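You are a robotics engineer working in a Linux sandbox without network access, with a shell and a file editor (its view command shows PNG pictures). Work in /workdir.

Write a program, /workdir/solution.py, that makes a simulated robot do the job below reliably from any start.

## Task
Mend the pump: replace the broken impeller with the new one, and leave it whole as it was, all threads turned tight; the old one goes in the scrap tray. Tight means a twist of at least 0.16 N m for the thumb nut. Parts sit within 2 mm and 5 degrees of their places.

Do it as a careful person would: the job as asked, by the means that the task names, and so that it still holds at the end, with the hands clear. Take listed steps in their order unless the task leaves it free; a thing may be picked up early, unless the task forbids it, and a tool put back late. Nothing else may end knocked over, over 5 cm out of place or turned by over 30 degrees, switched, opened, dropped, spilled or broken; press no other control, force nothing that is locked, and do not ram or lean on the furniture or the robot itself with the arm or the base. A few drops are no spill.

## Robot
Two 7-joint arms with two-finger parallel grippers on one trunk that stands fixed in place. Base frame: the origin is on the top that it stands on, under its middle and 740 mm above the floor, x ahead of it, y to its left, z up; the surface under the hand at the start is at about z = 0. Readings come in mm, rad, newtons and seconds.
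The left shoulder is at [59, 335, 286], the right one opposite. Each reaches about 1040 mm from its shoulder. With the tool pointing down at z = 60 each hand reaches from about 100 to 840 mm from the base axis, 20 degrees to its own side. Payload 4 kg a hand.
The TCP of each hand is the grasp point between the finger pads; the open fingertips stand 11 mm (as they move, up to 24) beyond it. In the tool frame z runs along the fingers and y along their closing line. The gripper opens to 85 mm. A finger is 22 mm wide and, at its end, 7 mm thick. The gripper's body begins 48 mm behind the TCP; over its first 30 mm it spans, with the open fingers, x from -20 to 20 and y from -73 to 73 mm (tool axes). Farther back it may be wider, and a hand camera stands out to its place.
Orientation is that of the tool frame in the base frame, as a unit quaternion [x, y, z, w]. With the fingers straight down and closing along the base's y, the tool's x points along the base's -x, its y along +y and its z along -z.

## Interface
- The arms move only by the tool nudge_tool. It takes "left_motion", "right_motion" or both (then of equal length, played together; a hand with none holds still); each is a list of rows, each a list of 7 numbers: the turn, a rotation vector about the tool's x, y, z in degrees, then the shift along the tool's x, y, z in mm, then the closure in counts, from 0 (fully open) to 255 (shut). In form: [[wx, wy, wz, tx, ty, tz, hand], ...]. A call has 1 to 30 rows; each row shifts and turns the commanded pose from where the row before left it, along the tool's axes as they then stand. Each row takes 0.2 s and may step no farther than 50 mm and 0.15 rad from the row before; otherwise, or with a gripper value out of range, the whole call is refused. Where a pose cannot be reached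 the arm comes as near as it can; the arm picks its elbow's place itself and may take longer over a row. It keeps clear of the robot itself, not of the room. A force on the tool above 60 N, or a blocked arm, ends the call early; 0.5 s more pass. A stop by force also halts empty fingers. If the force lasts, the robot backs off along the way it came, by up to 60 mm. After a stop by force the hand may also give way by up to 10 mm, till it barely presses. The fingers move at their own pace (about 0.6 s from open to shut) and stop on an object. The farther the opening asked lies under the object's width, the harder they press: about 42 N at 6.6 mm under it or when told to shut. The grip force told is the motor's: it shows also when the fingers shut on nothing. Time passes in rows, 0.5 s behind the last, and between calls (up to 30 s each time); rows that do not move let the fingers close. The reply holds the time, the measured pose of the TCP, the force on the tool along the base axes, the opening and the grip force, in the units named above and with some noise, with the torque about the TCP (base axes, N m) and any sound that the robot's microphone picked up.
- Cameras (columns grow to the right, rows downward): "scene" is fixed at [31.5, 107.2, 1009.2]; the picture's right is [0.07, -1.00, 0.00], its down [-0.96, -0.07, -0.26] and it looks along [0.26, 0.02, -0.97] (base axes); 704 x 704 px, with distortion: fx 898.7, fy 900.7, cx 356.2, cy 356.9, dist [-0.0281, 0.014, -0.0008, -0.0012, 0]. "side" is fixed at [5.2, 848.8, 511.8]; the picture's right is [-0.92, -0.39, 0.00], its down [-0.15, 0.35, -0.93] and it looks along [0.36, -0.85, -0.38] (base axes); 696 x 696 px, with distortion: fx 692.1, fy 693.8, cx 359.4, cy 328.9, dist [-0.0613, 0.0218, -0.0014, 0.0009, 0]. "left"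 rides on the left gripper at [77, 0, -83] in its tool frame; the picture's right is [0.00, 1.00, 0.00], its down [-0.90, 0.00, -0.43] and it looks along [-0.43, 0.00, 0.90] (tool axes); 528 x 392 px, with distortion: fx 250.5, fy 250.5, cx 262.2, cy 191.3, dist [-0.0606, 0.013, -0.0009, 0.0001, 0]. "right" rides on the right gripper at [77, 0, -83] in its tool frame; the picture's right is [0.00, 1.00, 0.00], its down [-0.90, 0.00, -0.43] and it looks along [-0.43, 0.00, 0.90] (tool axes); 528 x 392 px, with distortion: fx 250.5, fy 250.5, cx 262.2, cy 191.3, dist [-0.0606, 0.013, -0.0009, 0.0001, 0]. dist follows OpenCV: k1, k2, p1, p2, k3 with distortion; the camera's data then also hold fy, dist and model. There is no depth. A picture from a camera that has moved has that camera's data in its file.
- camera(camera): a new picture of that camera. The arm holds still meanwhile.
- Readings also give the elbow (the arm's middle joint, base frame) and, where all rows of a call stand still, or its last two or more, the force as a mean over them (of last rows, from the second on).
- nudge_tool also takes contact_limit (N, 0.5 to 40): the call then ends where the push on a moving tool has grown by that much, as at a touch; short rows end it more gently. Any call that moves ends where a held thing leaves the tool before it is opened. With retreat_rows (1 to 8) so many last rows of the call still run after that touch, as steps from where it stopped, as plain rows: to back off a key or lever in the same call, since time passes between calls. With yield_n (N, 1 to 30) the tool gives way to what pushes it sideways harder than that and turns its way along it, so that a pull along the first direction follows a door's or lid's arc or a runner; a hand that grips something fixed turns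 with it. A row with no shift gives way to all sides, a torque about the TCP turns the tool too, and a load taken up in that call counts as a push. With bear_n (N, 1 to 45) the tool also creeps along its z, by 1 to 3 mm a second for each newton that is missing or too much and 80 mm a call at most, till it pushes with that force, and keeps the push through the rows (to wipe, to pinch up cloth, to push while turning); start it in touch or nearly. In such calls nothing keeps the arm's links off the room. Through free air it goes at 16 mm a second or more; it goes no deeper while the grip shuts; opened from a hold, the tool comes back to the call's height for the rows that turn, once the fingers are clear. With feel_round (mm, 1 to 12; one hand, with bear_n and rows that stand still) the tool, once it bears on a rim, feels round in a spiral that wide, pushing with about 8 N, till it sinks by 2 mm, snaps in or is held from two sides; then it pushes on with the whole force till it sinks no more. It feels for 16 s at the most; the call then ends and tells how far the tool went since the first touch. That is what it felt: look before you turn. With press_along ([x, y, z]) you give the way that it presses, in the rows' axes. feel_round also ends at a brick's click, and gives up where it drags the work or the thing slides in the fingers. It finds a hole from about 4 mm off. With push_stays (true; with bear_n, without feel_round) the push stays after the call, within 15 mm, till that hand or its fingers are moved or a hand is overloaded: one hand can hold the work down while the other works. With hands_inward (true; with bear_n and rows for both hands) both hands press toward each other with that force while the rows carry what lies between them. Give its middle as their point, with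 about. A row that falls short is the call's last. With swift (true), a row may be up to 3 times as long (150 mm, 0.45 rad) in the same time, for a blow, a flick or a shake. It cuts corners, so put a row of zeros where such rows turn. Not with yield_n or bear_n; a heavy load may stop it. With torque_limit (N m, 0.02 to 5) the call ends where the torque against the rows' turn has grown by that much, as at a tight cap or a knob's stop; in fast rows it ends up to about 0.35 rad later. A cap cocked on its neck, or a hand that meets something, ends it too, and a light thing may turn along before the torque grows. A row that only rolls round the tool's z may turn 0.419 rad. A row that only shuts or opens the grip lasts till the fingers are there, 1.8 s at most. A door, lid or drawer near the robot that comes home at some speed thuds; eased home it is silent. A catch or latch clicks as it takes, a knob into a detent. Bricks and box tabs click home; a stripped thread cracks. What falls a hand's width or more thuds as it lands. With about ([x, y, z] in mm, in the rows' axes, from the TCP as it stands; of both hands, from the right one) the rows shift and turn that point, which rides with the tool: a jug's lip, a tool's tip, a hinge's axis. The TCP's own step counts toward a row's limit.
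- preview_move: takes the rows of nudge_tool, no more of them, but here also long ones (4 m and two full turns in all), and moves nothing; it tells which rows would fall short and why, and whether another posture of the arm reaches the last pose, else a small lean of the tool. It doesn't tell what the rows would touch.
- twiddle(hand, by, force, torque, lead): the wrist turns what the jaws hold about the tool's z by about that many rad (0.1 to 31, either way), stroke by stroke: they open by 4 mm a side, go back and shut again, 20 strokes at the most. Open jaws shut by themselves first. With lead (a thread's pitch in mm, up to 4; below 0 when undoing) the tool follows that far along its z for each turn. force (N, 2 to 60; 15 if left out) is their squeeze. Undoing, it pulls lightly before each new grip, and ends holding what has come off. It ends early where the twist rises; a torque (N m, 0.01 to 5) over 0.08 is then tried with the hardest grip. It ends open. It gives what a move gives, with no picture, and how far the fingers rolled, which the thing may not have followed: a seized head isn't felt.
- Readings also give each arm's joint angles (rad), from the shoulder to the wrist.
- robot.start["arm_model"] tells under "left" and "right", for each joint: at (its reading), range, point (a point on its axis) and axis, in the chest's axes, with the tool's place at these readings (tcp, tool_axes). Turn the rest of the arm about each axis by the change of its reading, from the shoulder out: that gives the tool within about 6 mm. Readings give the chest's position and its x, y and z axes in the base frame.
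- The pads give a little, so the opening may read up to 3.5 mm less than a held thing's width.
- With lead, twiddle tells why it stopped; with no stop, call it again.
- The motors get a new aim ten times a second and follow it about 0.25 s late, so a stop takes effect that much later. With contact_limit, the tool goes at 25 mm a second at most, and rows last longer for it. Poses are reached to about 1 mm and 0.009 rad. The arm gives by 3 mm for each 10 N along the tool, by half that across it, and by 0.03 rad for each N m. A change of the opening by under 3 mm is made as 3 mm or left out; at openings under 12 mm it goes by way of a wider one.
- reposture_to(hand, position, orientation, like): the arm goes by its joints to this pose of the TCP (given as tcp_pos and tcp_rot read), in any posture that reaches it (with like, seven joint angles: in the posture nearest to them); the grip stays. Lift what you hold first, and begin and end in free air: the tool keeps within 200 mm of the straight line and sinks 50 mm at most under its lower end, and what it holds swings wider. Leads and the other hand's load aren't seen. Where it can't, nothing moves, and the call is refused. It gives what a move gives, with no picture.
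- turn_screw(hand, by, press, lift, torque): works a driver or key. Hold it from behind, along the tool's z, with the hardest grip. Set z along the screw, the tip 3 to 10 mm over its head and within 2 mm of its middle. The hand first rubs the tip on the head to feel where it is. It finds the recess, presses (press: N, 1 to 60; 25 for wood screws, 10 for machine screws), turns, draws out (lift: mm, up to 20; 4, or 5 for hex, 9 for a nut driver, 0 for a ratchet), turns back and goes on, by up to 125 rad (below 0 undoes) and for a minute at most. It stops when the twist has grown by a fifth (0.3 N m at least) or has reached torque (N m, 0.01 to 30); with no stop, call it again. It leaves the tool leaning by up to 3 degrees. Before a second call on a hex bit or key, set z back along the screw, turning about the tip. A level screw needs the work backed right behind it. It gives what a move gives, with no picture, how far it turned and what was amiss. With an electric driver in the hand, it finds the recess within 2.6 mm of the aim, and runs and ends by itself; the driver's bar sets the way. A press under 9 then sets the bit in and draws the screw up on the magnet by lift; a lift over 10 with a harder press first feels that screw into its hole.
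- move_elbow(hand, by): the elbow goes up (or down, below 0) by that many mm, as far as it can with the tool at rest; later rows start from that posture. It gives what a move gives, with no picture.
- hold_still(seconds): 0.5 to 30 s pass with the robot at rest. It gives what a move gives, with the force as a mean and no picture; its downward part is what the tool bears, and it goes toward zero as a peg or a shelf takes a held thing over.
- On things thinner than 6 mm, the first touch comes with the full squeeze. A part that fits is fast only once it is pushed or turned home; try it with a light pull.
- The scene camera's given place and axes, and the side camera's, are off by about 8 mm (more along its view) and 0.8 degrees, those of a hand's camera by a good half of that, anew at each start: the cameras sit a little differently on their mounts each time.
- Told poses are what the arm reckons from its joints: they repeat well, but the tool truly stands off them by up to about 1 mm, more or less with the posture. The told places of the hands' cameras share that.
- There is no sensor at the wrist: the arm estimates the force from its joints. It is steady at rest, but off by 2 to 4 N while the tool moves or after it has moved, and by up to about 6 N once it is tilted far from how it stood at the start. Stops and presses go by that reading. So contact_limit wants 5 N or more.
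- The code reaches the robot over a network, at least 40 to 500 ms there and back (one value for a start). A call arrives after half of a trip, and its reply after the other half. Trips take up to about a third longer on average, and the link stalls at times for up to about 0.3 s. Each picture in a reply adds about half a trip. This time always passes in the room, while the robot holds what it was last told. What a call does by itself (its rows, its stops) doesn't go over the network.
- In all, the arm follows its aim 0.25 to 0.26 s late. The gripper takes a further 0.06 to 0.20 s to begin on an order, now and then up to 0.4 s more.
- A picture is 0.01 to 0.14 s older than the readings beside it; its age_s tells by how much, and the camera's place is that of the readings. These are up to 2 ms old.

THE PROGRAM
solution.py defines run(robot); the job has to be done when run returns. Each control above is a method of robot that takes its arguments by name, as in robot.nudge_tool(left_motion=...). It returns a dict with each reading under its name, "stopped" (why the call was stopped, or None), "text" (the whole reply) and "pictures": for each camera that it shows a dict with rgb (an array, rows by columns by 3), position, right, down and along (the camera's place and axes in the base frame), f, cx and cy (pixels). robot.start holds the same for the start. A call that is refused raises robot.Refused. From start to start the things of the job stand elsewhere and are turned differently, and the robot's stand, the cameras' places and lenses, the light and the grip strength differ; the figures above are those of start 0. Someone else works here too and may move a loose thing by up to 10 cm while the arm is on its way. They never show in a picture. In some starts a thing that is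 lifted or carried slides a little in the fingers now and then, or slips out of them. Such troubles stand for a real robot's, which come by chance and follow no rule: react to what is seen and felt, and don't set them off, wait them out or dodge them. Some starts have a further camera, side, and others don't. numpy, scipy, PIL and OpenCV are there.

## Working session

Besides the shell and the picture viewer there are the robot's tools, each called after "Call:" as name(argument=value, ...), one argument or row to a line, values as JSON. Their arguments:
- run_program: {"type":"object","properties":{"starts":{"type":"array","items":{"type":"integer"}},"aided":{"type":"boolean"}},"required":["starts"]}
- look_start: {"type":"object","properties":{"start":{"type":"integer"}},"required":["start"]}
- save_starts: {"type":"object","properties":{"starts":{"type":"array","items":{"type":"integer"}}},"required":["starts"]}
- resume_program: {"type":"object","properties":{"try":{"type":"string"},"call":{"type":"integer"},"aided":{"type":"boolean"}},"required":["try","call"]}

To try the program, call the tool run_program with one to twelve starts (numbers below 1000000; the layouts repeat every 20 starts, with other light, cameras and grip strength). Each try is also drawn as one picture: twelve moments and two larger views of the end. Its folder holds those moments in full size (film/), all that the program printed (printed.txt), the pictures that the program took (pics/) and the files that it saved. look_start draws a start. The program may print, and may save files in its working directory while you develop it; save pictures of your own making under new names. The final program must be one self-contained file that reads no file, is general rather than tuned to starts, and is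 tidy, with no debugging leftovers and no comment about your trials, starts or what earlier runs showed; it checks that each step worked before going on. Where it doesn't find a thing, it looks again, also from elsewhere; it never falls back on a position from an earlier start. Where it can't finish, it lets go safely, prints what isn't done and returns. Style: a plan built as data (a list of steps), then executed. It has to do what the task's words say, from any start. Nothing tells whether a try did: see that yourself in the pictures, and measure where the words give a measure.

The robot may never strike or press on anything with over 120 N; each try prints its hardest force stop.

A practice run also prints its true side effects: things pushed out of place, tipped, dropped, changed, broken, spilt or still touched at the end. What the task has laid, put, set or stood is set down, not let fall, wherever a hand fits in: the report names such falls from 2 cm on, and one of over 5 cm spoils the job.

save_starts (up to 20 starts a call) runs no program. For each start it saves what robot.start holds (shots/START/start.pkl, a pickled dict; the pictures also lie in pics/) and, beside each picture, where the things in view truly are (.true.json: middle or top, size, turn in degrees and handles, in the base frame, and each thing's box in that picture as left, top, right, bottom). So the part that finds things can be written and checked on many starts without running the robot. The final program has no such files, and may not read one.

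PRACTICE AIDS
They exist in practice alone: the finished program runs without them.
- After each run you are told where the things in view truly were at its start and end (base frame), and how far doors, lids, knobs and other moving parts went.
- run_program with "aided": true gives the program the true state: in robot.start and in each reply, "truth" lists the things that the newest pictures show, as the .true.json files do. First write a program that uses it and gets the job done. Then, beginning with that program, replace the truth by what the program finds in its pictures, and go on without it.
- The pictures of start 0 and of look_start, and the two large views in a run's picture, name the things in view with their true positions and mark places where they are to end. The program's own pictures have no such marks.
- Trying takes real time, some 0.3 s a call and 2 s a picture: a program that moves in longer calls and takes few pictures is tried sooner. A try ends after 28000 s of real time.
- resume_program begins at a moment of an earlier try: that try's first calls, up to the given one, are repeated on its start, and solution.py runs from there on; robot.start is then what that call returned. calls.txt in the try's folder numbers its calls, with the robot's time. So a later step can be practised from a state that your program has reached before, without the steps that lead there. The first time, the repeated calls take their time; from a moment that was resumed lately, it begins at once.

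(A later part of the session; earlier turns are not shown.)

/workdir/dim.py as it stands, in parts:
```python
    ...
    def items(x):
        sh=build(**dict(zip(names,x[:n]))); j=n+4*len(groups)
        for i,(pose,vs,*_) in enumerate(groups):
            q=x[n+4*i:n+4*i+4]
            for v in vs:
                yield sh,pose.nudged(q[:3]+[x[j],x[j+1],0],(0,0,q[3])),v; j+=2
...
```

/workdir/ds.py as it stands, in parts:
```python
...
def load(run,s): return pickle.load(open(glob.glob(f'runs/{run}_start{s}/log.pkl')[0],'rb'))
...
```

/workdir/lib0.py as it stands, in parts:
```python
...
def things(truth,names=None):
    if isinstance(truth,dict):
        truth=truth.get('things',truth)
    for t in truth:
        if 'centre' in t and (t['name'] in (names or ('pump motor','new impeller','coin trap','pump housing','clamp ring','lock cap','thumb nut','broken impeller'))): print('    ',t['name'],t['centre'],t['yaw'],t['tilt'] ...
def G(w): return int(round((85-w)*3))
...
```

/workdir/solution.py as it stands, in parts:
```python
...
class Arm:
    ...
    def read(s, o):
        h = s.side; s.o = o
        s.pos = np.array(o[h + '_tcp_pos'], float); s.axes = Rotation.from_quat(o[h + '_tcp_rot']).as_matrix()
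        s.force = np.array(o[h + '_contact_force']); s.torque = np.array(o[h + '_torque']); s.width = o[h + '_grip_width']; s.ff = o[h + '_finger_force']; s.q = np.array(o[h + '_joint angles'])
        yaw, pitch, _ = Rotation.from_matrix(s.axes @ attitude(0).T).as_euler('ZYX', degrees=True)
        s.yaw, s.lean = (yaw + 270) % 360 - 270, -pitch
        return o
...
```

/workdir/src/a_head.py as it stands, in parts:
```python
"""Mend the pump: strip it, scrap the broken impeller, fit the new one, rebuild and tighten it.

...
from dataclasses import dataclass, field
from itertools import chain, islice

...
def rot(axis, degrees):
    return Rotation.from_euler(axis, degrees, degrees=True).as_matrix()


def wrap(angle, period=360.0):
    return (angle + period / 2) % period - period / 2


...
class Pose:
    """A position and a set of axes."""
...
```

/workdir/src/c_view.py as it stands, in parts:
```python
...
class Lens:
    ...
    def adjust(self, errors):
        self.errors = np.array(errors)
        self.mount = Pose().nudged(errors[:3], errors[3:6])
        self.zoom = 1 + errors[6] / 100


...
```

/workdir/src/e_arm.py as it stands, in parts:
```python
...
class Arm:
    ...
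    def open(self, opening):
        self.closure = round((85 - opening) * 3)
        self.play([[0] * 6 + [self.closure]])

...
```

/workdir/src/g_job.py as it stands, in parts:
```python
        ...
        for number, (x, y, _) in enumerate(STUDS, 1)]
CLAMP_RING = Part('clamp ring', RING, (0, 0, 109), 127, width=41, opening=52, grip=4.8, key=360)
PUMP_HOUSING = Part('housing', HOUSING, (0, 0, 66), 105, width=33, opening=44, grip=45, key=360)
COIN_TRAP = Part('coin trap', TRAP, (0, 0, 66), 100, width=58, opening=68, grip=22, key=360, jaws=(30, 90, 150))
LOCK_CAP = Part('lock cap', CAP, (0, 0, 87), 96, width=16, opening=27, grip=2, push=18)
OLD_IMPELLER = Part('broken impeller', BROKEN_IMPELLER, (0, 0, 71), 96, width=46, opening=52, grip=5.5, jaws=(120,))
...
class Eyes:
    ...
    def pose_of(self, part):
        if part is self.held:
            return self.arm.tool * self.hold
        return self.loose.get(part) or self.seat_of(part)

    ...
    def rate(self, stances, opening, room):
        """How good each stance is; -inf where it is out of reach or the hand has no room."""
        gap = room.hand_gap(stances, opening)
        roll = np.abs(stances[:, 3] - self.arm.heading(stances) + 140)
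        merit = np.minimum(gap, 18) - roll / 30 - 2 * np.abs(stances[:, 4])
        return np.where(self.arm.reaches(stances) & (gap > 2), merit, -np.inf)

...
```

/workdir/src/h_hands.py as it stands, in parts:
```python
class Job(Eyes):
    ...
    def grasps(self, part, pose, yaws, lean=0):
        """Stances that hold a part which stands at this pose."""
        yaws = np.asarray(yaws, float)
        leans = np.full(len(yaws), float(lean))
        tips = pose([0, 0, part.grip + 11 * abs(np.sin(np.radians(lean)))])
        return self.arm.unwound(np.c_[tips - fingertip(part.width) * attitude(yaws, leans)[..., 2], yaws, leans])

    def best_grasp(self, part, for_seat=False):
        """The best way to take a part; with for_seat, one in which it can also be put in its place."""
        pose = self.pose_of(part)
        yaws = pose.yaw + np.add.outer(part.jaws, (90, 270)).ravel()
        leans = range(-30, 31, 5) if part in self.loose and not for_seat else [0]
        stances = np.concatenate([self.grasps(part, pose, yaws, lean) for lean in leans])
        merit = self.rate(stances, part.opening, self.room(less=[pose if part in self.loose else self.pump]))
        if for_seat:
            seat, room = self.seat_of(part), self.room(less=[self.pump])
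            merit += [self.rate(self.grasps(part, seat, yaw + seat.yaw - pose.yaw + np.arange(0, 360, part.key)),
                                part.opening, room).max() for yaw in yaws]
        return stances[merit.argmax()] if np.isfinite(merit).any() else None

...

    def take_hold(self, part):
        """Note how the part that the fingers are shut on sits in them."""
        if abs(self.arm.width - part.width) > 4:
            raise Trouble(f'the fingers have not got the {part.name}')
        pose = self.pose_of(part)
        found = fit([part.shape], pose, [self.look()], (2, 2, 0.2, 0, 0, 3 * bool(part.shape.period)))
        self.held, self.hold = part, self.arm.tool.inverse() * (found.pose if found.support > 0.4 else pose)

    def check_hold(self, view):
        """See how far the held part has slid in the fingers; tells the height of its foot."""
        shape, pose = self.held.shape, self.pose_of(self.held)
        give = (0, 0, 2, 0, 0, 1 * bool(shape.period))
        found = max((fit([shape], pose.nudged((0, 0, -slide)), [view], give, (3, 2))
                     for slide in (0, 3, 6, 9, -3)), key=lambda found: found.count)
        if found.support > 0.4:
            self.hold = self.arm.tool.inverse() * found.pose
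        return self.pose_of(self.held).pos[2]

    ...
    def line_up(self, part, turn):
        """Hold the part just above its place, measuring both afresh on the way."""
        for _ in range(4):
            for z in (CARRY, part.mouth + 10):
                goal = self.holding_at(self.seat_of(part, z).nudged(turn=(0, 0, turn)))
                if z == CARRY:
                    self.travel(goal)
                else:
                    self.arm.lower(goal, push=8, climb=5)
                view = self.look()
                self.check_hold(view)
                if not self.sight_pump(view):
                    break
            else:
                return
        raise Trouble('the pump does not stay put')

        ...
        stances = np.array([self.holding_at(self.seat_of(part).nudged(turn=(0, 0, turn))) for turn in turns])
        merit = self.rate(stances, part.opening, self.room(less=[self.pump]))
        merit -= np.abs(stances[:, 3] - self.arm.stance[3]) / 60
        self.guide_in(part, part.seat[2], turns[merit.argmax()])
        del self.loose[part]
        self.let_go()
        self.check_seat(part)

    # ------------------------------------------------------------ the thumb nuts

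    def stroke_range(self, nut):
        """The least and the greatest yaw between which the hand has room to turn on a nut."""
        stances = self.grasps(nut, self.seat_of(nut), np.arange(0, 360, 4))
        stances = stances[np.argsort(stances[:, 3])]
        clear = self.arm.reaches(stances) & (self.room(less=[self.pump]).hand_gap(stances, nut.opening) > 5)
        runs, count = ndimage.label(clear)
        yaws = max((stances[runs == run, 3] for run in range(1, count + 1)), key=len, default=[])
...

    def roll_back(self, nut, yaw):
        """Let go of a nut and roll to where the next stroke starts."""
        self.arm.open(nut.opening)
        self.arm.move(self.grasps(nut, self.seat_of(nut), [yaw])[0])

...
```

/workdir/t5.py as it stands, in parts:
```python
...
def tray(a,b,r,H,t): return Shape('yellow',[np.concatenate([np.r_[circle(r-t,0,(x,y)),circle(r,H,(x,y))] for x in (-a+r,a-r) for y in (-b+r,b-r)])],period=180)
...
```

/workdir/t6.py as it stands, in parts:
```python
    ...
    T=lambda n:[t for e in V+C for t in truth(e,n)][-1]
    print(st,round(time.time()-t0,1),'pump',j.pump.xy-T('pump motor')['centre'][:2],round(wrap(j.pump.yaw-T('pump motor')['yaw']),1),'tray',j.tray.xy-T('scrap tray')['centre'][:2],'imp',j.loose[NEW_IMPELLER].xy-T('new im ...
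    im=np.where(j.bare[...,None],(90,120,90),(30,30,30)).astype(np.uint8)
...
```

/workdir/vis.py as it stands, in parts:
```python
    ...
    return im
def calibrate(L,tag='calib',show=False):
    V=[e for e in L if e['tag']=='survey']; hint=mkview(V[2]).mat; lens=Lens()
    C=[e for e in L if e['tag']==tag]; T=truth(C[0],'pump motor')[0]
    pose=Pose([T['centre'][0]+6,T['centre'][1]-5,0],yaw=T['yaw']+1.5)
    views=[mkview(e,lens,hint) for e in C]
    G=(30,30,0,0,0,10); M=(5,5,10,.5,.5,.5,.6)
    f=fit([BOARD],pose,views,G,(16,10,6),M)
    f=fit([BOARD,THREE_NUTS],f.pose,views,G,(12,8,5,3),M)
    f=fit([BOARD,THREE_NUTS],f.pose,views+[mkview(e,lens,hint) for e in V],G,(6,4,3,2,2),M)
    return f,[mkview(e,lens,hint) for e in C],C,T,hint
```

```bash
cd /workdir; python - <<'EOF'
p='src/h_hands.py'; s=open(p).read()
a=s.index("        pose = self.pose_of(part)\n        yaws = pose.yaw"); b=s.index("        if for_seat:")
s=s[:a]+'''        pose = self.pose_of(part)
        yaws = pose.yaw + np.add.outer(part.jaws, (90, 270)).ravel()
        room = self.room(less=[pose if part in self.loose else self.pump])
        slants = [(0, 0)]
        if part in self.loose and not for_seat:
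            slants = product((0, -15, 15), range(-30, 31, 5))
        options = [(skew, self.grasps(part, pose, yaws + skew, lean)) for skew, lean in slants]
        stances = np.concatenate([stances for _, stances in options])
        merit = np.concatenate([self.rate(stances, part.opening, room) - abs(skew) for skew, stances in options])
'''+s[b:]
open(p,'w').write(s)
EOF
sed -i 's/^from itertools import chain, islice/from itertools import chain, islice, product/' src/a_head.py
cat > dev.py <<'EOF'


# ======================= development tracing =======================
import pickle, sys, time, traceback, os
np.set_printoptions(precision=1, suppress=True, linewidth=200)
class _Spy:
    def __init__(s, robot): s.r = robot; s.start = robot.start; s.Refused = robot.Refused; s.last = robot.start; s.truth = robot.start.get('truth') or []; s.n = 0; s.pics = 0; s.clock = robot.start['clock']
    def __getattr__(s, name):
        def call(**k):
            o = getattr(s.r, name)(**k); s.n += 1; s.clock = o.get('clock', s.clock)
            if name == 'camera': s.truth = o.get('truth') or []; s.pics += 1
            else:
                s.last = o
                heard = [l for l in o['text'].split('\n') if l.startswith('heard')]
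                if name == 'twiddle' or heard or (o['stopped'] and 'changed by as much' not in o['stopped']):
                    _log(f"  !{name} {heard or ''} {o['stopped']} rolled={o.get('fingers rolled')} p={np.array(o['right_tcp_pos'])} w={o['right_grip_width']} q={np.array(o['right_joint angles'])}")
            return o
        return call
_F = None; _S = None; _J = None; _META = []
def _log(t): _F.write(f'{_S.clock:7.1f} #{_S.n:<4d} {t}\n'); _F.flush()
_NAMES = {id(BOARD): 'pump motor', id(NUT): 'thumb nut', id(CAP): 'lock cap', id(TRAP): 'coin trap', id(HOUSING): 'pump housing', id(RING): 'clamp ring', id(IMPELLER): 'new impeller', id(BROKEN_IMPELLER): 'broken impeller', id(TRAY): 'scrap tray'}
def _true(shape, pose):
    c = []
    for t in _S.truth:
        if t['name'] == _NAMES.get(id(shape)) and 'centre' in t:
            off = {id(HOUSING): 16.2, id(RING): 0}.get(id(shape), 0)
            p = np.array(t['centre'][:2], float) - rot('z', t['yaw'])[:2, 0] * off
            if shape is RING: p = p + rot('z', t['yaw'])[:2, 0] * 11.6
            c.append((np.linalg.norm(p - pose.xy), f"err={pose.xy - p} dyaw={wrap(pose.yaw - t['yaw'], shape.period or 360):.0f} z={t['foot_top_z'][0]:.0f} tilt={t['tilt']:.0f}"))
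    return min(c)[1] if c else ''
_fit = fit
def fit(shapes, pose, views, *a, **k):
    f = _fit(shapes, pose, views, *a, **k); who = sys._getframe(1).f_code.co_name
    if who in ('sight_pump', 'seated', 'take_hold'):
        _log(f"    {who} {_NAMES[id(shapes[0])]} s={f.support:.2f} n={f.count} at={f.pose.pos} yaw={f.pose.yaw:.1f} d={f.pose.pos - pose.pos} {_true(shapes[0], f.pose)}")
    if who == '<genexpr>': _LAST.append(f)
    return f
_LAST = []
_settle_on = settle_on
def settle_on(shape, pose, view, window):
    f = _settle_on(shape, pose, view, window); who = sys._getframe(1).f_code.co_name
    if who.startswith('sight'):
        _log(f"    {who} {_NAMES[id(shape)]} " + (f"s={f.support:.2f} n={f.count} at={f.pose.pos} d={f.pose.pos - pose.pos} {_true(shape, f.pose)}" if f else f'NONE {_true(shape, pose)}'))
    return f
def _after(cls, name, say):
    old = getattr(cls, name)
    def new(self, *a, **k):
        _LAST.clear(); r = old(self, *a, **k); t = say(self, r, *a, **k)
        if t: _log(t)
        return r
    setattr(cls, name, new)
def _look(j, v):
    _META.append(dict(n=_S.n, pos=j.arm.tool.pos, axes=j.arm.tool.axes, width=j.arm.width, truth=_S.truth, lens=j.lens.errors.copy(), mat=j.mat, who=sys._getframe(2).f_code.co_name,
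                      held=j.held and j.held.name, hold=j.held and (j.hold.pos, j.hold.axes), pump=j.pump and (j.pump.pos, j.pump.yaw)))
_after(Eyes, 'look', _look)
_after(Eyes, 'seek', lambda j, r, name, shape, *a, **k: f'  SEEK {name} -> {r.pos} {_true(shape, r)}')
_after(Eyes, 'calibrate', lambda j, r, *a: f'  lens {j.lens.errors.round(2).tolist()} {_true(BOARD, j.pump)}')
_after(Job, 'check_hold', lambda j, r, v: f"    check_hold z={r:.1f} hold={j.hold.pos} s={max(_LAST, key=lambda f: f.count).support:.2f} {_true(j.held.shape, j.pose_of(j.held))}")
_after(Job, 'take_hold', lambda j, r, p: f"  HOLD {p.name} hold={j.hold.pos} w={j.arm.width} ff={_S.last['right_finger_force']} stance={j.arm.stance} q={np.array(_S.last['right_joint angles'])}")
_after(Job, 'caught', lambda j, r, s: f'  caught={r}')
_after(Job, 'roll_back', lambda j, r, n, y: f"      stroke turns={j.turns[n]:.2f} {j.arm.stance} q3={_S.last['right_joint angles'][2]:.1f}" if VERBOSE else None)
_after(Arm, 'lower', lambda a, r, goal, *x, **k: f'    lower short={r:.1f} off={a.stance[:2] - goal[:2]} F={np.array(_S.last["right_contact_force"])}' if a.stopped else None)
_after(Arm, 'settle', lambda a, r, goal: f'    settle off={a.stance - goal}' if np.hypot(*(a.stance - goal)[:2]) > .35 else None)
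VERBOSE = False
_attempt = attempt
def attempt(robot, words, action, *things):
    _log('== ' + words); j = _J
    pickle.dump(dict(lens=j.lens.errors, mat=j.mat, bare=np.packbits(j.bare), pump=j.pump and (j.pump.pos, j.pump.axes), tray=j.tray and (j.tray.pos, j.tray.axes), closure=j.arm.closure,
                     loose={p.name: (q.pos, q.axes) for p, q in j.loose.items()}, turns={p.name: t for p, t in j.turns.items()}, words=words), open(f'state_{_S.n:04d}.pkl', 'wb'))
    try: action(*things)
    except (Trouble, robot.Refused) as trouble:
        _log(f'** TROUBLE {trouble} [{" < ".join(f.name for f in traceback.extract_tb(trouble.__traceback__)[:0:-1])}]'); print(f'{_S.clock:.0f} Could not {words}: {trouble}')
        return False
    return True
_Job = Job
RESUME = None
def Job(robot):
    global _J, PLAN
    _J = j = _Job(robot)
    if RESUME:
        d = pickle.load(open(RESUME, 'rb')); parts = {p.name: p for p in NUTS + STACK + [OLD_IMPELLER, NEW_IMPELLER]}
        j.lens.adjust(d['lens']); j.mat = d['mat']; j.bare = np.unpackbits(d['bare'])[:j.bare.size].reshape(j.bare.shape) > 0; j.pump = Pose(*d['pump']); j.tray = Pose(*d['tray']); j.arm.closure = d['closure']
        j.loose = {parts[n]: Pose(*q) for n, q in d['loose'].items()}; j.turns = {parts[n]: t for n, t in d['turns'].items()}
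        PLAN = PLAN[[s[0] for s in PLAN].index(d['words']):]
    return j
_run = run
def run(robot):
    global _F, _S
    _F = open('trace.txt', 'w'); _S = _Spy(robot); t0 = time.time()
    try: _run(_S)
    except Exception: _log(traceback.format_exc()); raise
    finally:
        pickle.dump(_META, open('meta.pkl', 'wb')); print(f'robot {_S.clock:.0f} s, real {time.time() - t0:.0f} s, cpu {time.process_time():.0f}, calls {_S.n}, pictures {_S.pics}')
EOF
cat > mk.sh <<'EOF'
#!/bin/bash
# mk.sh [dev] [extra line]
cd /workdir; cat src/[a-i]_*.py > solution.py
if [ "$1" = dev ]; then cat dev.py >> solution.py; [ -n "$2" ] && echo "$2" >> solution.py; fi
python -c "import ast;ast.parse(open('/workdir/solution.py').read())" && wc -l solution.py
EOF
chmod +x mk.sh; ./mk.sh dev "VERBOSE=True"; python t6.py 2>&1 | grep -A2 "^3 "; python -m pyflakes solution.py 2>/dev/null | head
```

```text
1371 solution.py
3 4.2 pump [0.11 0.05] -0.2 tray [-0.02 -0.44] imp [ 0.26 -0.02] 0 [ 2.07  3.55 -0.2  -0.55 -0.38  0.01  0.06]
    ranges [array([-212.,  -12.]), array([-196.,    4.]), array([-200.,   -0.])] imp [ 422.46 -210.64   26.51  -12.      5.  ] None
    refit [False, True, True, True, True, True, True, True] True [ 274.11 -106.95   97.63  -54.18    0.  ]
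```

Call:
run_program(
  starts=[0,6,11],
  aided=true,
)

```text
start 0: the program ran to its end; ended at 1276 s after 669 calls; force stops 5, the hardest at 94 N; side effects: none; picture: runs/017_start0/film.png
truly, at the start (base frame, mm): pump motor middle [275.0, 33.0, 61.0], turned -75.0 degrees; new impeller middle [408.0, -134.0, 8.0], turned -175.0 degrees; coin trap middle [275.0, 33.0, 86.0], turned -75.0 degrees; pump housing middle [279.0, 17.0, 97.0], turned -75.0 degrees; clamp ring middle [272.0, 44.0, 116.0], turned -75.0 degrees; lock cap middle [275.0, 33.0, 94.0], turned -75.0 degrees; thumb nut middle [324.0, 20.0, 123.0], turned -75.0 degrees; thumb nut middle [262.0, 83.0, 123.0], turned -75.0 degrees; thumb nut middle [239.0, -3.0, 123.0], turned -75.0 degrees; broken impeller middle [275.0, 33.0, 79.0], turned -75.0 degrees; scrap tray top [285.0, 196.0, 4.0], turned -89.0 degrees; pump leaflet middle [589.0, 240.0, 133.0], turned -90.0 degrees; crown middle [415.0, 290.0, 9.0], turned -90.0 degrees; small tier middle [310.0, 295.0, 12.0], turned -90.0 degrees; scrap tray middle [285.0, 196.0, 11.0], turned -89.0 degrees; large tier middle [400.0, 410.0, 13.0], turned -90.0 degrees
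truly, at the end (base frame, mm): pump motor middle [352.0, -68.0, 89.0], turned -104.0 degrees; new impeller middle [354.0, -60.0, 105.0], turned 134.0 degrees; coin trap middle [120.0, 80.0, 20.0], turned -90.0 degrees; pump housing middle [258.0, -155.0, 31.0], turned -119.0 degrees; clamp ring middle [157.0, 240.0, 8.0], turned -120.0 degrees; lock cap middle [366.0, -86.0, 113.0], turned 166.0 degrees; thumb nut middle [391.0, 89.0, 11.0], turned -31.0 degrees; thumb nut middle [171.0, 129.0, 11.0], turned -39.0 degrees; thumb nut middle [160.0, -51.0, 11.0], turned -69.0 degrees; broken impeller middle [285.0, 195.0, 12.0], turned -105.0 degrees; scrap tray top [286.0, 196.0, 4.0], turned -89.0 degrees; wheel disc middle [290.0, -295.0, 16.0], turned 14.0 degrees; scrap tray middle [286.0, 196.0, 11.0], turned -89.0 degrees; prize wheel leaflet middle [675.0, -87.0, 133.0], turned 0.0 degrees; wheel stand middle [531.0, -310.0, 50.0], turned 0.0 degrees; pump leaflet middle [589.0, 240.0, 133.0], turned -90.0 degrees
933 Could not put on the new impeller: the new impeller does not go in
1084 Could not put on the new impeller: the new impeller does not go in
1208 Could not put on the lock cap: the pump is not to be seen
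1213 Could not get the hand free: stopped in row 17 (right hand): the force on the tool passed its limit at 82 N (the readings are from after the stop); the commanded pose is now the measured one
1216 Could not get the hand free: stopped in row 10 (right hand): the force on the tool passed its limit at 94 N (the readings are from after the stop); the commanded pose is now the measured one
1219 Could not get the hand free: stopped in row 10 (right hand): the force on the tool passed its limit at 89 N (the readings are from after the stop); the commanded pose is now the measured one
1244 Could not put on the lock cap: the arm falls short
1268 Could not put on the lock cap: stopped in row 4 (right hand): the force on the tool passed its limit at 68 N (the readings are from after the stop); the commanded pose is now the measured one
1274 Could not put on the lock cap: stopped in row 4 (right hand): the force on the tool passed its limit at 64 N (the readings are from after the stop); the commanded pose is now the measured one
Not done: put on the lock cap; put on the coin trap; put on the housing; put on the clamp ring; screw on thumb nut 3; screw on thumb nut 2; screw on thumb nut 1; tighten thumb nut 1; tighten thumb nut 2; tighten thumb nut 3; try that thumb nut 1 is still tight; try that thumb nut 2 is still tight; try that thumb nut 3 is still tight; look the work over; take the hand away
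robot 1276 s, real 829 s, cpu 28, calls 669, pictures 150

start 6: the program ran to its end; ended at 942 s after 421 calls; force stops 3, the hardest at 76 N; side effects: none; picture: runs/017_start6/film.png
truly, at the start (base frame, mm): pump motor middle [171.0, -6.0, 61.0], turned -120.0 degrees; new impeller middle [312.0, -222.0, 8.0], turned 69.0 degrees; pump housing middle [162.0, -20.0, 97.0], turned -120.0 degrees; clamp ring middle [176.0, 4.0, 116.0], turned -120.0 degrees; lock cap middle [171.0, -6.0, 94.0], turned -120.0 degrees; thumb nut middle [196.0, -50.0, 123.0], turned -120.0 degrees; thumb nut middle [196.0, 38.0, 123.0], turned -120.0 degrees; thumb nut middle [120.0, -6.0, 123.0], turned -120.0 degrees; broken impeller middle [171.0, -6.0, 79.0], turned -120.0 degrees; scrap tray top [351.0, 55.0, 4.0], turned 81.0 degrees; pump leaflet middle [589.0, 140.0, 133.0], turned -90.0 degrees; small tier middle [310.0, 195.0, 12.0], turned -90.0 degrees; crown middle [415.0, 190.0, 9.0], turned -90.0 degrees; scrap tray middle [351.0, 55.0, 11.0], turned 81.0 degrees; switch knob middle [220.0, 215.0, 9.0], turned -20.0 degrees; large tier middle [400.0, 310.0, 13.0], turned -90.0 degrees
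truly, at the end (base frame, mm): pump motor middle [188.0, 126.0, 83.0], turned -98.0 degrees; new impeller middle [186.0, 121.0, 101.0], turned 138.0 degrees; coin trap middle [149.0, 246.0, 26.0], turned 122.0 degrees; pump housing middle [346.0, -98.0, 31.0], turned -149.0 degrees; clamp ring middle [114.0, 170.0, 8.0], turned -60.0 degrees; lock cap middle [228.0, 122.0, 56.0], turned 35.0 degrees; thumb nut middle [260.0, -100.0, 11.0], turned -108.0 degrees; thumb nut middle [301.0, -30.0, 11.0], turned -122.0 degrees; thumb nut middle [238.0, 99.0, 12.0], turned -76.0 degrees; broken impeller middle [350.0, 56.0, 12.0], turned -120.0 degrees; scrap tray top [351.0, 55.0, 4.0], turned 81.0 degrees; fountain base middle [338.0, 490.0, 40.0], turned -90.0 degrees; auger middle [230.0, 640.0, 79.0], turned -70.0 degrees; medium tier middle [253.0, 320.0, 13.0], turned -90.0 degrees; auger nut middle [215.0, 570.0, 12.0], turned -90.0 degrees; large tier middle [400.0, 310.0, 13.0], turned -90.0 degrees
897 Could not put on the lock cap: the pump is not to be seen
902 Could not get the hand free: stopped in row 17 (right hand): the force on the tool passed its limit at 76 N (the readings are from after the stop); the commanded pose is now the measured one
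905 Could not get the hand free: stopped in row 10 (right hand): the force on the tool passed its limit at 72 N (the readings are from after the stop); the commanded pose is now the measured one
908 Could not get the hand free: stopped in row 10 (right hand): the force on the tool passed its limit at 71 N (the readings are from after the stop); the commanded pose is now the measured one
939 Could not put on the lock cap: the arm falls short
940 Could not put on the lock cap: the hand cannot get at the lock cap
941 Could not put on the lock cap: the hand cannot get at the lock cap
Not done: put on the lock cap; put on the coin trap; put on the housing; put on the clamp ring; screw on thumb nut 3; screw on thumb nut 2; screw on thumb nut 1; tighten thumb nut 1; tighten thumb nut 2; tighten thumb nut 3; try that thumb nut 1 is still tight; try that thumb nut 2 is still tight; try that thumb nut 3 is still tight; look the work over; take the hand away
robot 942 s, real 631 s, cpu 18, calls 421, pictures 83

start 11: the program ran to its end; ended at 550 s after 246 calls; force stops 0; side effects: none; picture: runs/017_start11/film.png
truly, at the start (base frame, mm): pump motor middle [367.0, -189.0, 61.0], turned -90.0 degrees; new impeller middle [116.0, -210.0, 8.0], turned -139.0 degrees; coin trap middle [367.0, -189.0, 86.0], turned -90.0 degrees; pump housing middle [367.0, -206.0, 97.0], turned -90.0 degrees; clamp ring middle [367.0, -178.0, 116.0], turned -90.0 degrees; lock cap middle [367.0, -189.0, 94.0], turned -90.0 degrees; thumb nut middle [411.0, -215.0, 123.0], turned -90.0 degrees; thumb nut middle [367.0, -138.0, 123.0], turned -90.0 degrees; thumb nut middle [323.0, -215.0, 123.0], turned -90.0 degrees; broken impeller middle [367.0, -189.0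, 79.0], turned -90.0 degrees; scrap tray top [146.0, -77.0, 4.0], turned -138.0 degrees; pump leaflet middle [589.0, 90.0, 133.0], turned -90.0 degrees; wheel disc middle [290.0, -445.0, 16.0], turned 14.0 degrees; pointer post middle [450.0, -580.0, 30.0], turned 0.0 degrees; wheel stand middle [531.0, -460.0, 50.0], turned 0.0 degrees; pointer middle [325.0, -580.0, 5.0], turned 6.0 degrees
truly, at the end (base frame, mm): pump motor middle [373.0, -192.0, 61.0], turned -91.0 degrees; new impeller middle [116.0, -210.0, 8.0], turned -139.0 degrees; coin trap middle [374.0, -192.0, 86.0], turned -91.0 degrees; pump housing middle [373.0, -209.0, 97.0], turned -91.0 degrees; clamp ring middle [373.0, -181.0, 117.0], turned -91.0 degrees; lock cap middle [373.0, -192.0, 94.0], turned -91.0 degrees; thumb nut middle [417.0, -218.0, 129.0], turned 28.0 degrees; thumb nut middle [374.0, -141.0, 123.0], turned -91.0 degrees; thumb nut middle [328.0, -217.0, 123.0], turned -91.0 degrees; broken impeller middle [373.0, -192.0, 79.0], turned -91.0 degrees; scrap tray top [146.0, -77.0, 4.0], turned -138.0 degrees; prize wheel leaflet middle [673.0, -232.0, 133.0], turned -1.0 degrees; wheel disc middle [290.0, -445.0, 16.0], turned 14.0 degrees; wheel stand middle [531.0, -460.0, 50.0], turned 0.0 degrees; scrap tray middle [146.0, -77.0, 11.0], turned -138.0 degrees; pump leaflet middle [589.0, 90.0, 133.0], turned -90.0 degrees
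512 Could not unscrew thumb nut 1: thumb nut 1 does not come off
531 Could not unscrew thumb nut 1: thumb nut 1 does not come off
547 Could not unscrew thumb nut 1: the hand has no room to turn thumb nut 1
549 Could not unscrew thumb nut 1: the hand has no room to turn thumb nut 1
Not done: unscrew thumb nut 1; unscrew thumb nut 2; unscrew thumb nut 3; take off the clamp ring; take off the housing; take off the coin trap; take off the lock cap; put the broken impeller in the scrap tray; put on the new impeller; put on the lock cap; put on the coin trap; put on the housing; put on the clamp ring; screw on thumb nut 3; screw on thumb nut 2; screw on thumb nut 1; tighten thumb nut 1; tighten thumb nut 2; tighten thumb nut 3; try that thumb nut 1 is still tight; try that thumb nut 2 is still tight; try that thumb nut 3 is still tight; look the work over; take the hand away
robot 550 s, real 369 s, cpu 5, calls 246, pictures 14
```

```bash
cd /workdir; ls; ls runs | tail; cat mk.sh; wc -l src/*; cat src/a_head.py src/b_shapes.py
```

```text
cal016.pkl
col.py
dev.py
dim.py
ds.py
e1.py
e10.py
e11.py
e12.py
e2.py
e3.py
e4.py
e5.py
e6.py
e7.py
e8.py
e9.py
glob1.py
lay.py
lens0.npy
lib0.py
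lib1.py
mk.sh
mont.py
pics
runs
s0.py
shots
solution.py
src
start0
t1.py
t2.py
t3.py
t4.py
t5.py
t6.py
t7.py
v
vis.py
016_start19
016_start2
016_start3
016_start4
016_start5
016_start6
016_start7
017_start0
017_start11
017_start6
#!/bin/bash
# mk.sh [dev] [extra line]
cd /workdir; cat src/[a-i]_*.py > solution.py
if [ "$1" = dev ]; then cat dev.py >> solution.py; [ -n "$2" ] && echo "$2" >> solution.py; fi
python -c "import ast;ast.parse(open('/workdir/solution.py').read())" && wc -l solution.py
   84 src/a_head.py
   60 src/b_shapes.py
  123 src/c_view.py
  181 src/d_fit.py
  127 src/e_arm.py
   72 src/f_room.py
  239 src/g_job.py
  347 src/h_hands.py
   44 src/i_plan.py
 1277 total
"""Mend the pump: strip it, scrap the broken impeller, fit the new one, rebuild and tighten it.

The right arm does the work. Things are found and measured by fitting their outlines to the
pictures of its hand camera. Lengths are in mm and angles in degrees unless said otherwise.
"""
from copy import copy
from dataclasses import dataclass, field
from itertools import chain, islice, product

import cv2
import numpy as np
from scipy import ndimage
from scipy.spatial.transform import Rotation


class Trouble(Exception):
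    """A step did not work."""


# ---------------------------------------------------------------- geometry

def rot(axis, degrees):
    return Rotation.from_euler(axis, degrees, degrees=True).as_matrix()


def wrap(angle, period=360.0):
    return (angle + period / 2) % period - period / 2


def ramp(value, low, high):
    return np.clip((value - low) / (high - low), 0.0, 1.0)


class Pose:
    """A position and a set of axes."""

    def __init__(self, pos=(0, 0, 0), axes=None, yaw=0.0):
        self.pos = np.array(pos, float)
        self.axes = rot('z', yaw) if axes is None else np.array(axes, float)

    def __call__(self, points):
        return np.asarray(points, float) @ self.axes.T + self.pos

    def __mul__(self, other):
        return Pose(self(other.pos), self.axes @ other.axes)

    def inverse(self):
        return Pose(-self.axes.T @ self.pos, self.axes.T)

    def nudged(self, shift=(0, 0, 0), turn=(0, 0, 0)):
        """Shifted along, and turned about, the outer frame's axes."""
        turned = Rotation.from_rotvec(turn, degrees=True).as_matrix() @ self.axes
        return Pose(self.pos + shift, turned)

    @property
    def xy(self):
        return self.pos[:2]

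    @property
    def yaw(self):
        return np.degrees(np.arctan2(self.axes[1, 0], self.axes[0, 0]))


def circle(radius, z, at=(0, 0), count=36):
    angles = np.linspace(0, 2 * np.pi, count, endpoint=False)
    return np.c_[at[0] + radius * np.cos(angles), at[1] + radius * np.sin(angles), np.full(count, z)]


def cylinder(radius, low, high, at=(0, 0)):
    return np.r_[circle(radius, low, at), circle(radius, high, at)]


def prism(corners, low, high):
    return np.array([[x, y, z] for z in (low, high) for x, y in corners], float)


def box(xs, ys, zs):
    return prism([(x, y) for x in xs for y in ys], *zs)


def around(points, angles):
    return [points @ rot('z', angle).T for angle in angles]


# ---------------------------------------------------------------- what things look like

@dataclass(eq=False)
class Shape:
    colour: str
    pieces: list                                 # convex solids, as their corners
    holes: list = field(default_factory=list)    # rims of dark holes, as (x, y, z, radius)
    covers: list = field(default_factory=list)   # solids that hide part of the outline
    period: float = 0.0                          # turn after which it looks the same; 0 if round

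    def solids(self, pose):
        return [pose(solid) for solid in self.pieces + self.covers]

    @property
    def height(self):
        return max(piece[:, 2].max() for piece in self.pieces)


# The pump's frame: the origin is on the table under its shaft, and x runs along the spout.
STUD_ANGLES = (60, 180, 300)
STUDS = [rot('z', angle) @ [51, 0, 0] for angle in STUD_ANGLES]
SPOUT = cylinder(11, 30, 70) @ rot('y', 90).T + [0, 0, 12]
EAR = prism([(30, -13.6), (56, -8.3), (60, -4), (60, 4), (56, 8.3), (30, 13.6)], 1.5, 3.3)
VANES = around(box((-22.8, 22.8), (-1.1, 1.1), (0, 14.8)), (0, 60, 120))

NUT = Shape('yellow', [cylinder(11.6, 8.8, 20.6), cylinder(7, 0, 8.8)], [(0, 0, 20.6, 3.1)])
CAP = Shape('red', [np.r_[cylinder(7.9, 0, 11), circle(7.4, 12.2)]])
TRAP = Shape('green', [cylinder(28.9, 0, 38.8)], [(0, 0, 38.8, 13.7)])
HOUSING = Shape('white', [cylinder(37.6, 0, 40.6), cylinder(16.2, 40.6, 60.6), SPOUT],
                [(0, 0, 60.6, 13.3)], period=360)
RING = Shape('white', [cylinder(36.8, 1.5, 3.3), cylinder(20.5, 3.3, 14.7)] + around(EAR, STUD_ANGLES),
             [(0, 0, 14.7, 17.6)] + [(x, y, 3.2, 3.7) for x, y, _ in STUDS], period=120)
IMPELLER = Shape('blue', [cylinder(22.9, 0, 2.2)] + VANES, [(0, 0, 15.7, 3.1)], period=60)
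BROKEN_IMPELLER = Shape('tan', [cylinder(22.9, 0, 2.2), cylinder(8, 0, 15.7)], [(0, 0, 15.7, 3.1)])
TRAY = Shape('yellow', [np.concatenate([np.r_[circle(9.3, 0, (x, y)), circle(11.5, 21.5, (x, y))]
                                        for x in (-31, 31) for y in (-36.2, 36.2)])], period=180)
BOARD = Shape('wood', [box((-84.7, 84.7), (-69.8, 69.8), (4, 22))], period=180,
              covers=[cylinder(42, 18, 112), SPOUT + [0, 0, 66], box((-32, 32), (-62, -20), (18, 55))]
              + [cylinder(13, 60, 140, stud) for stud in STUDS])
THREE_NUTS = Shape('yellow', [cylinder(11.6, 121.8, 133.6, stud) for stud in STUDS],
                   [(x, y, 133.6, 3.1) for x, y, _ in STUDS], period=120)


def fingertip(opening):
    """How far the fingertips stand beyond the TCP at this opening."""
    return 10.8 + 0.925 * (np.sqrt(57.15 ** 2 - (37.6 - (85 - opening) / 2) ** 2) - 43.04)


def finger_solids(opening):
    """The fingers and their links as convex solids in the tool frame."""
    tip, half = fingertip(opening), opening / 2
    pad = box((-11, 11), (half, half + 8), (tip - 38, tip))
    knuckle = np.r_[box((-14, 14), (half + 6, half + 17), (tip - 19, tip - 19)),
                    box((-14, 14), (half + 3, half + 34), (tip - 56, tip - 50))]
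    link = np.r_[box((-19, 19), (half + 10, half + 40), (tip - 60, tip - 45)),
                 box((-19, 19), (8, 66), (-75, -75))]
    palm = box((-22, 22), (-45, 45), (-75, -55))
    return [solid * [1, side, 1] for solid in (pad, knuckle, link) for side in (1, -1)] + [palm]
```

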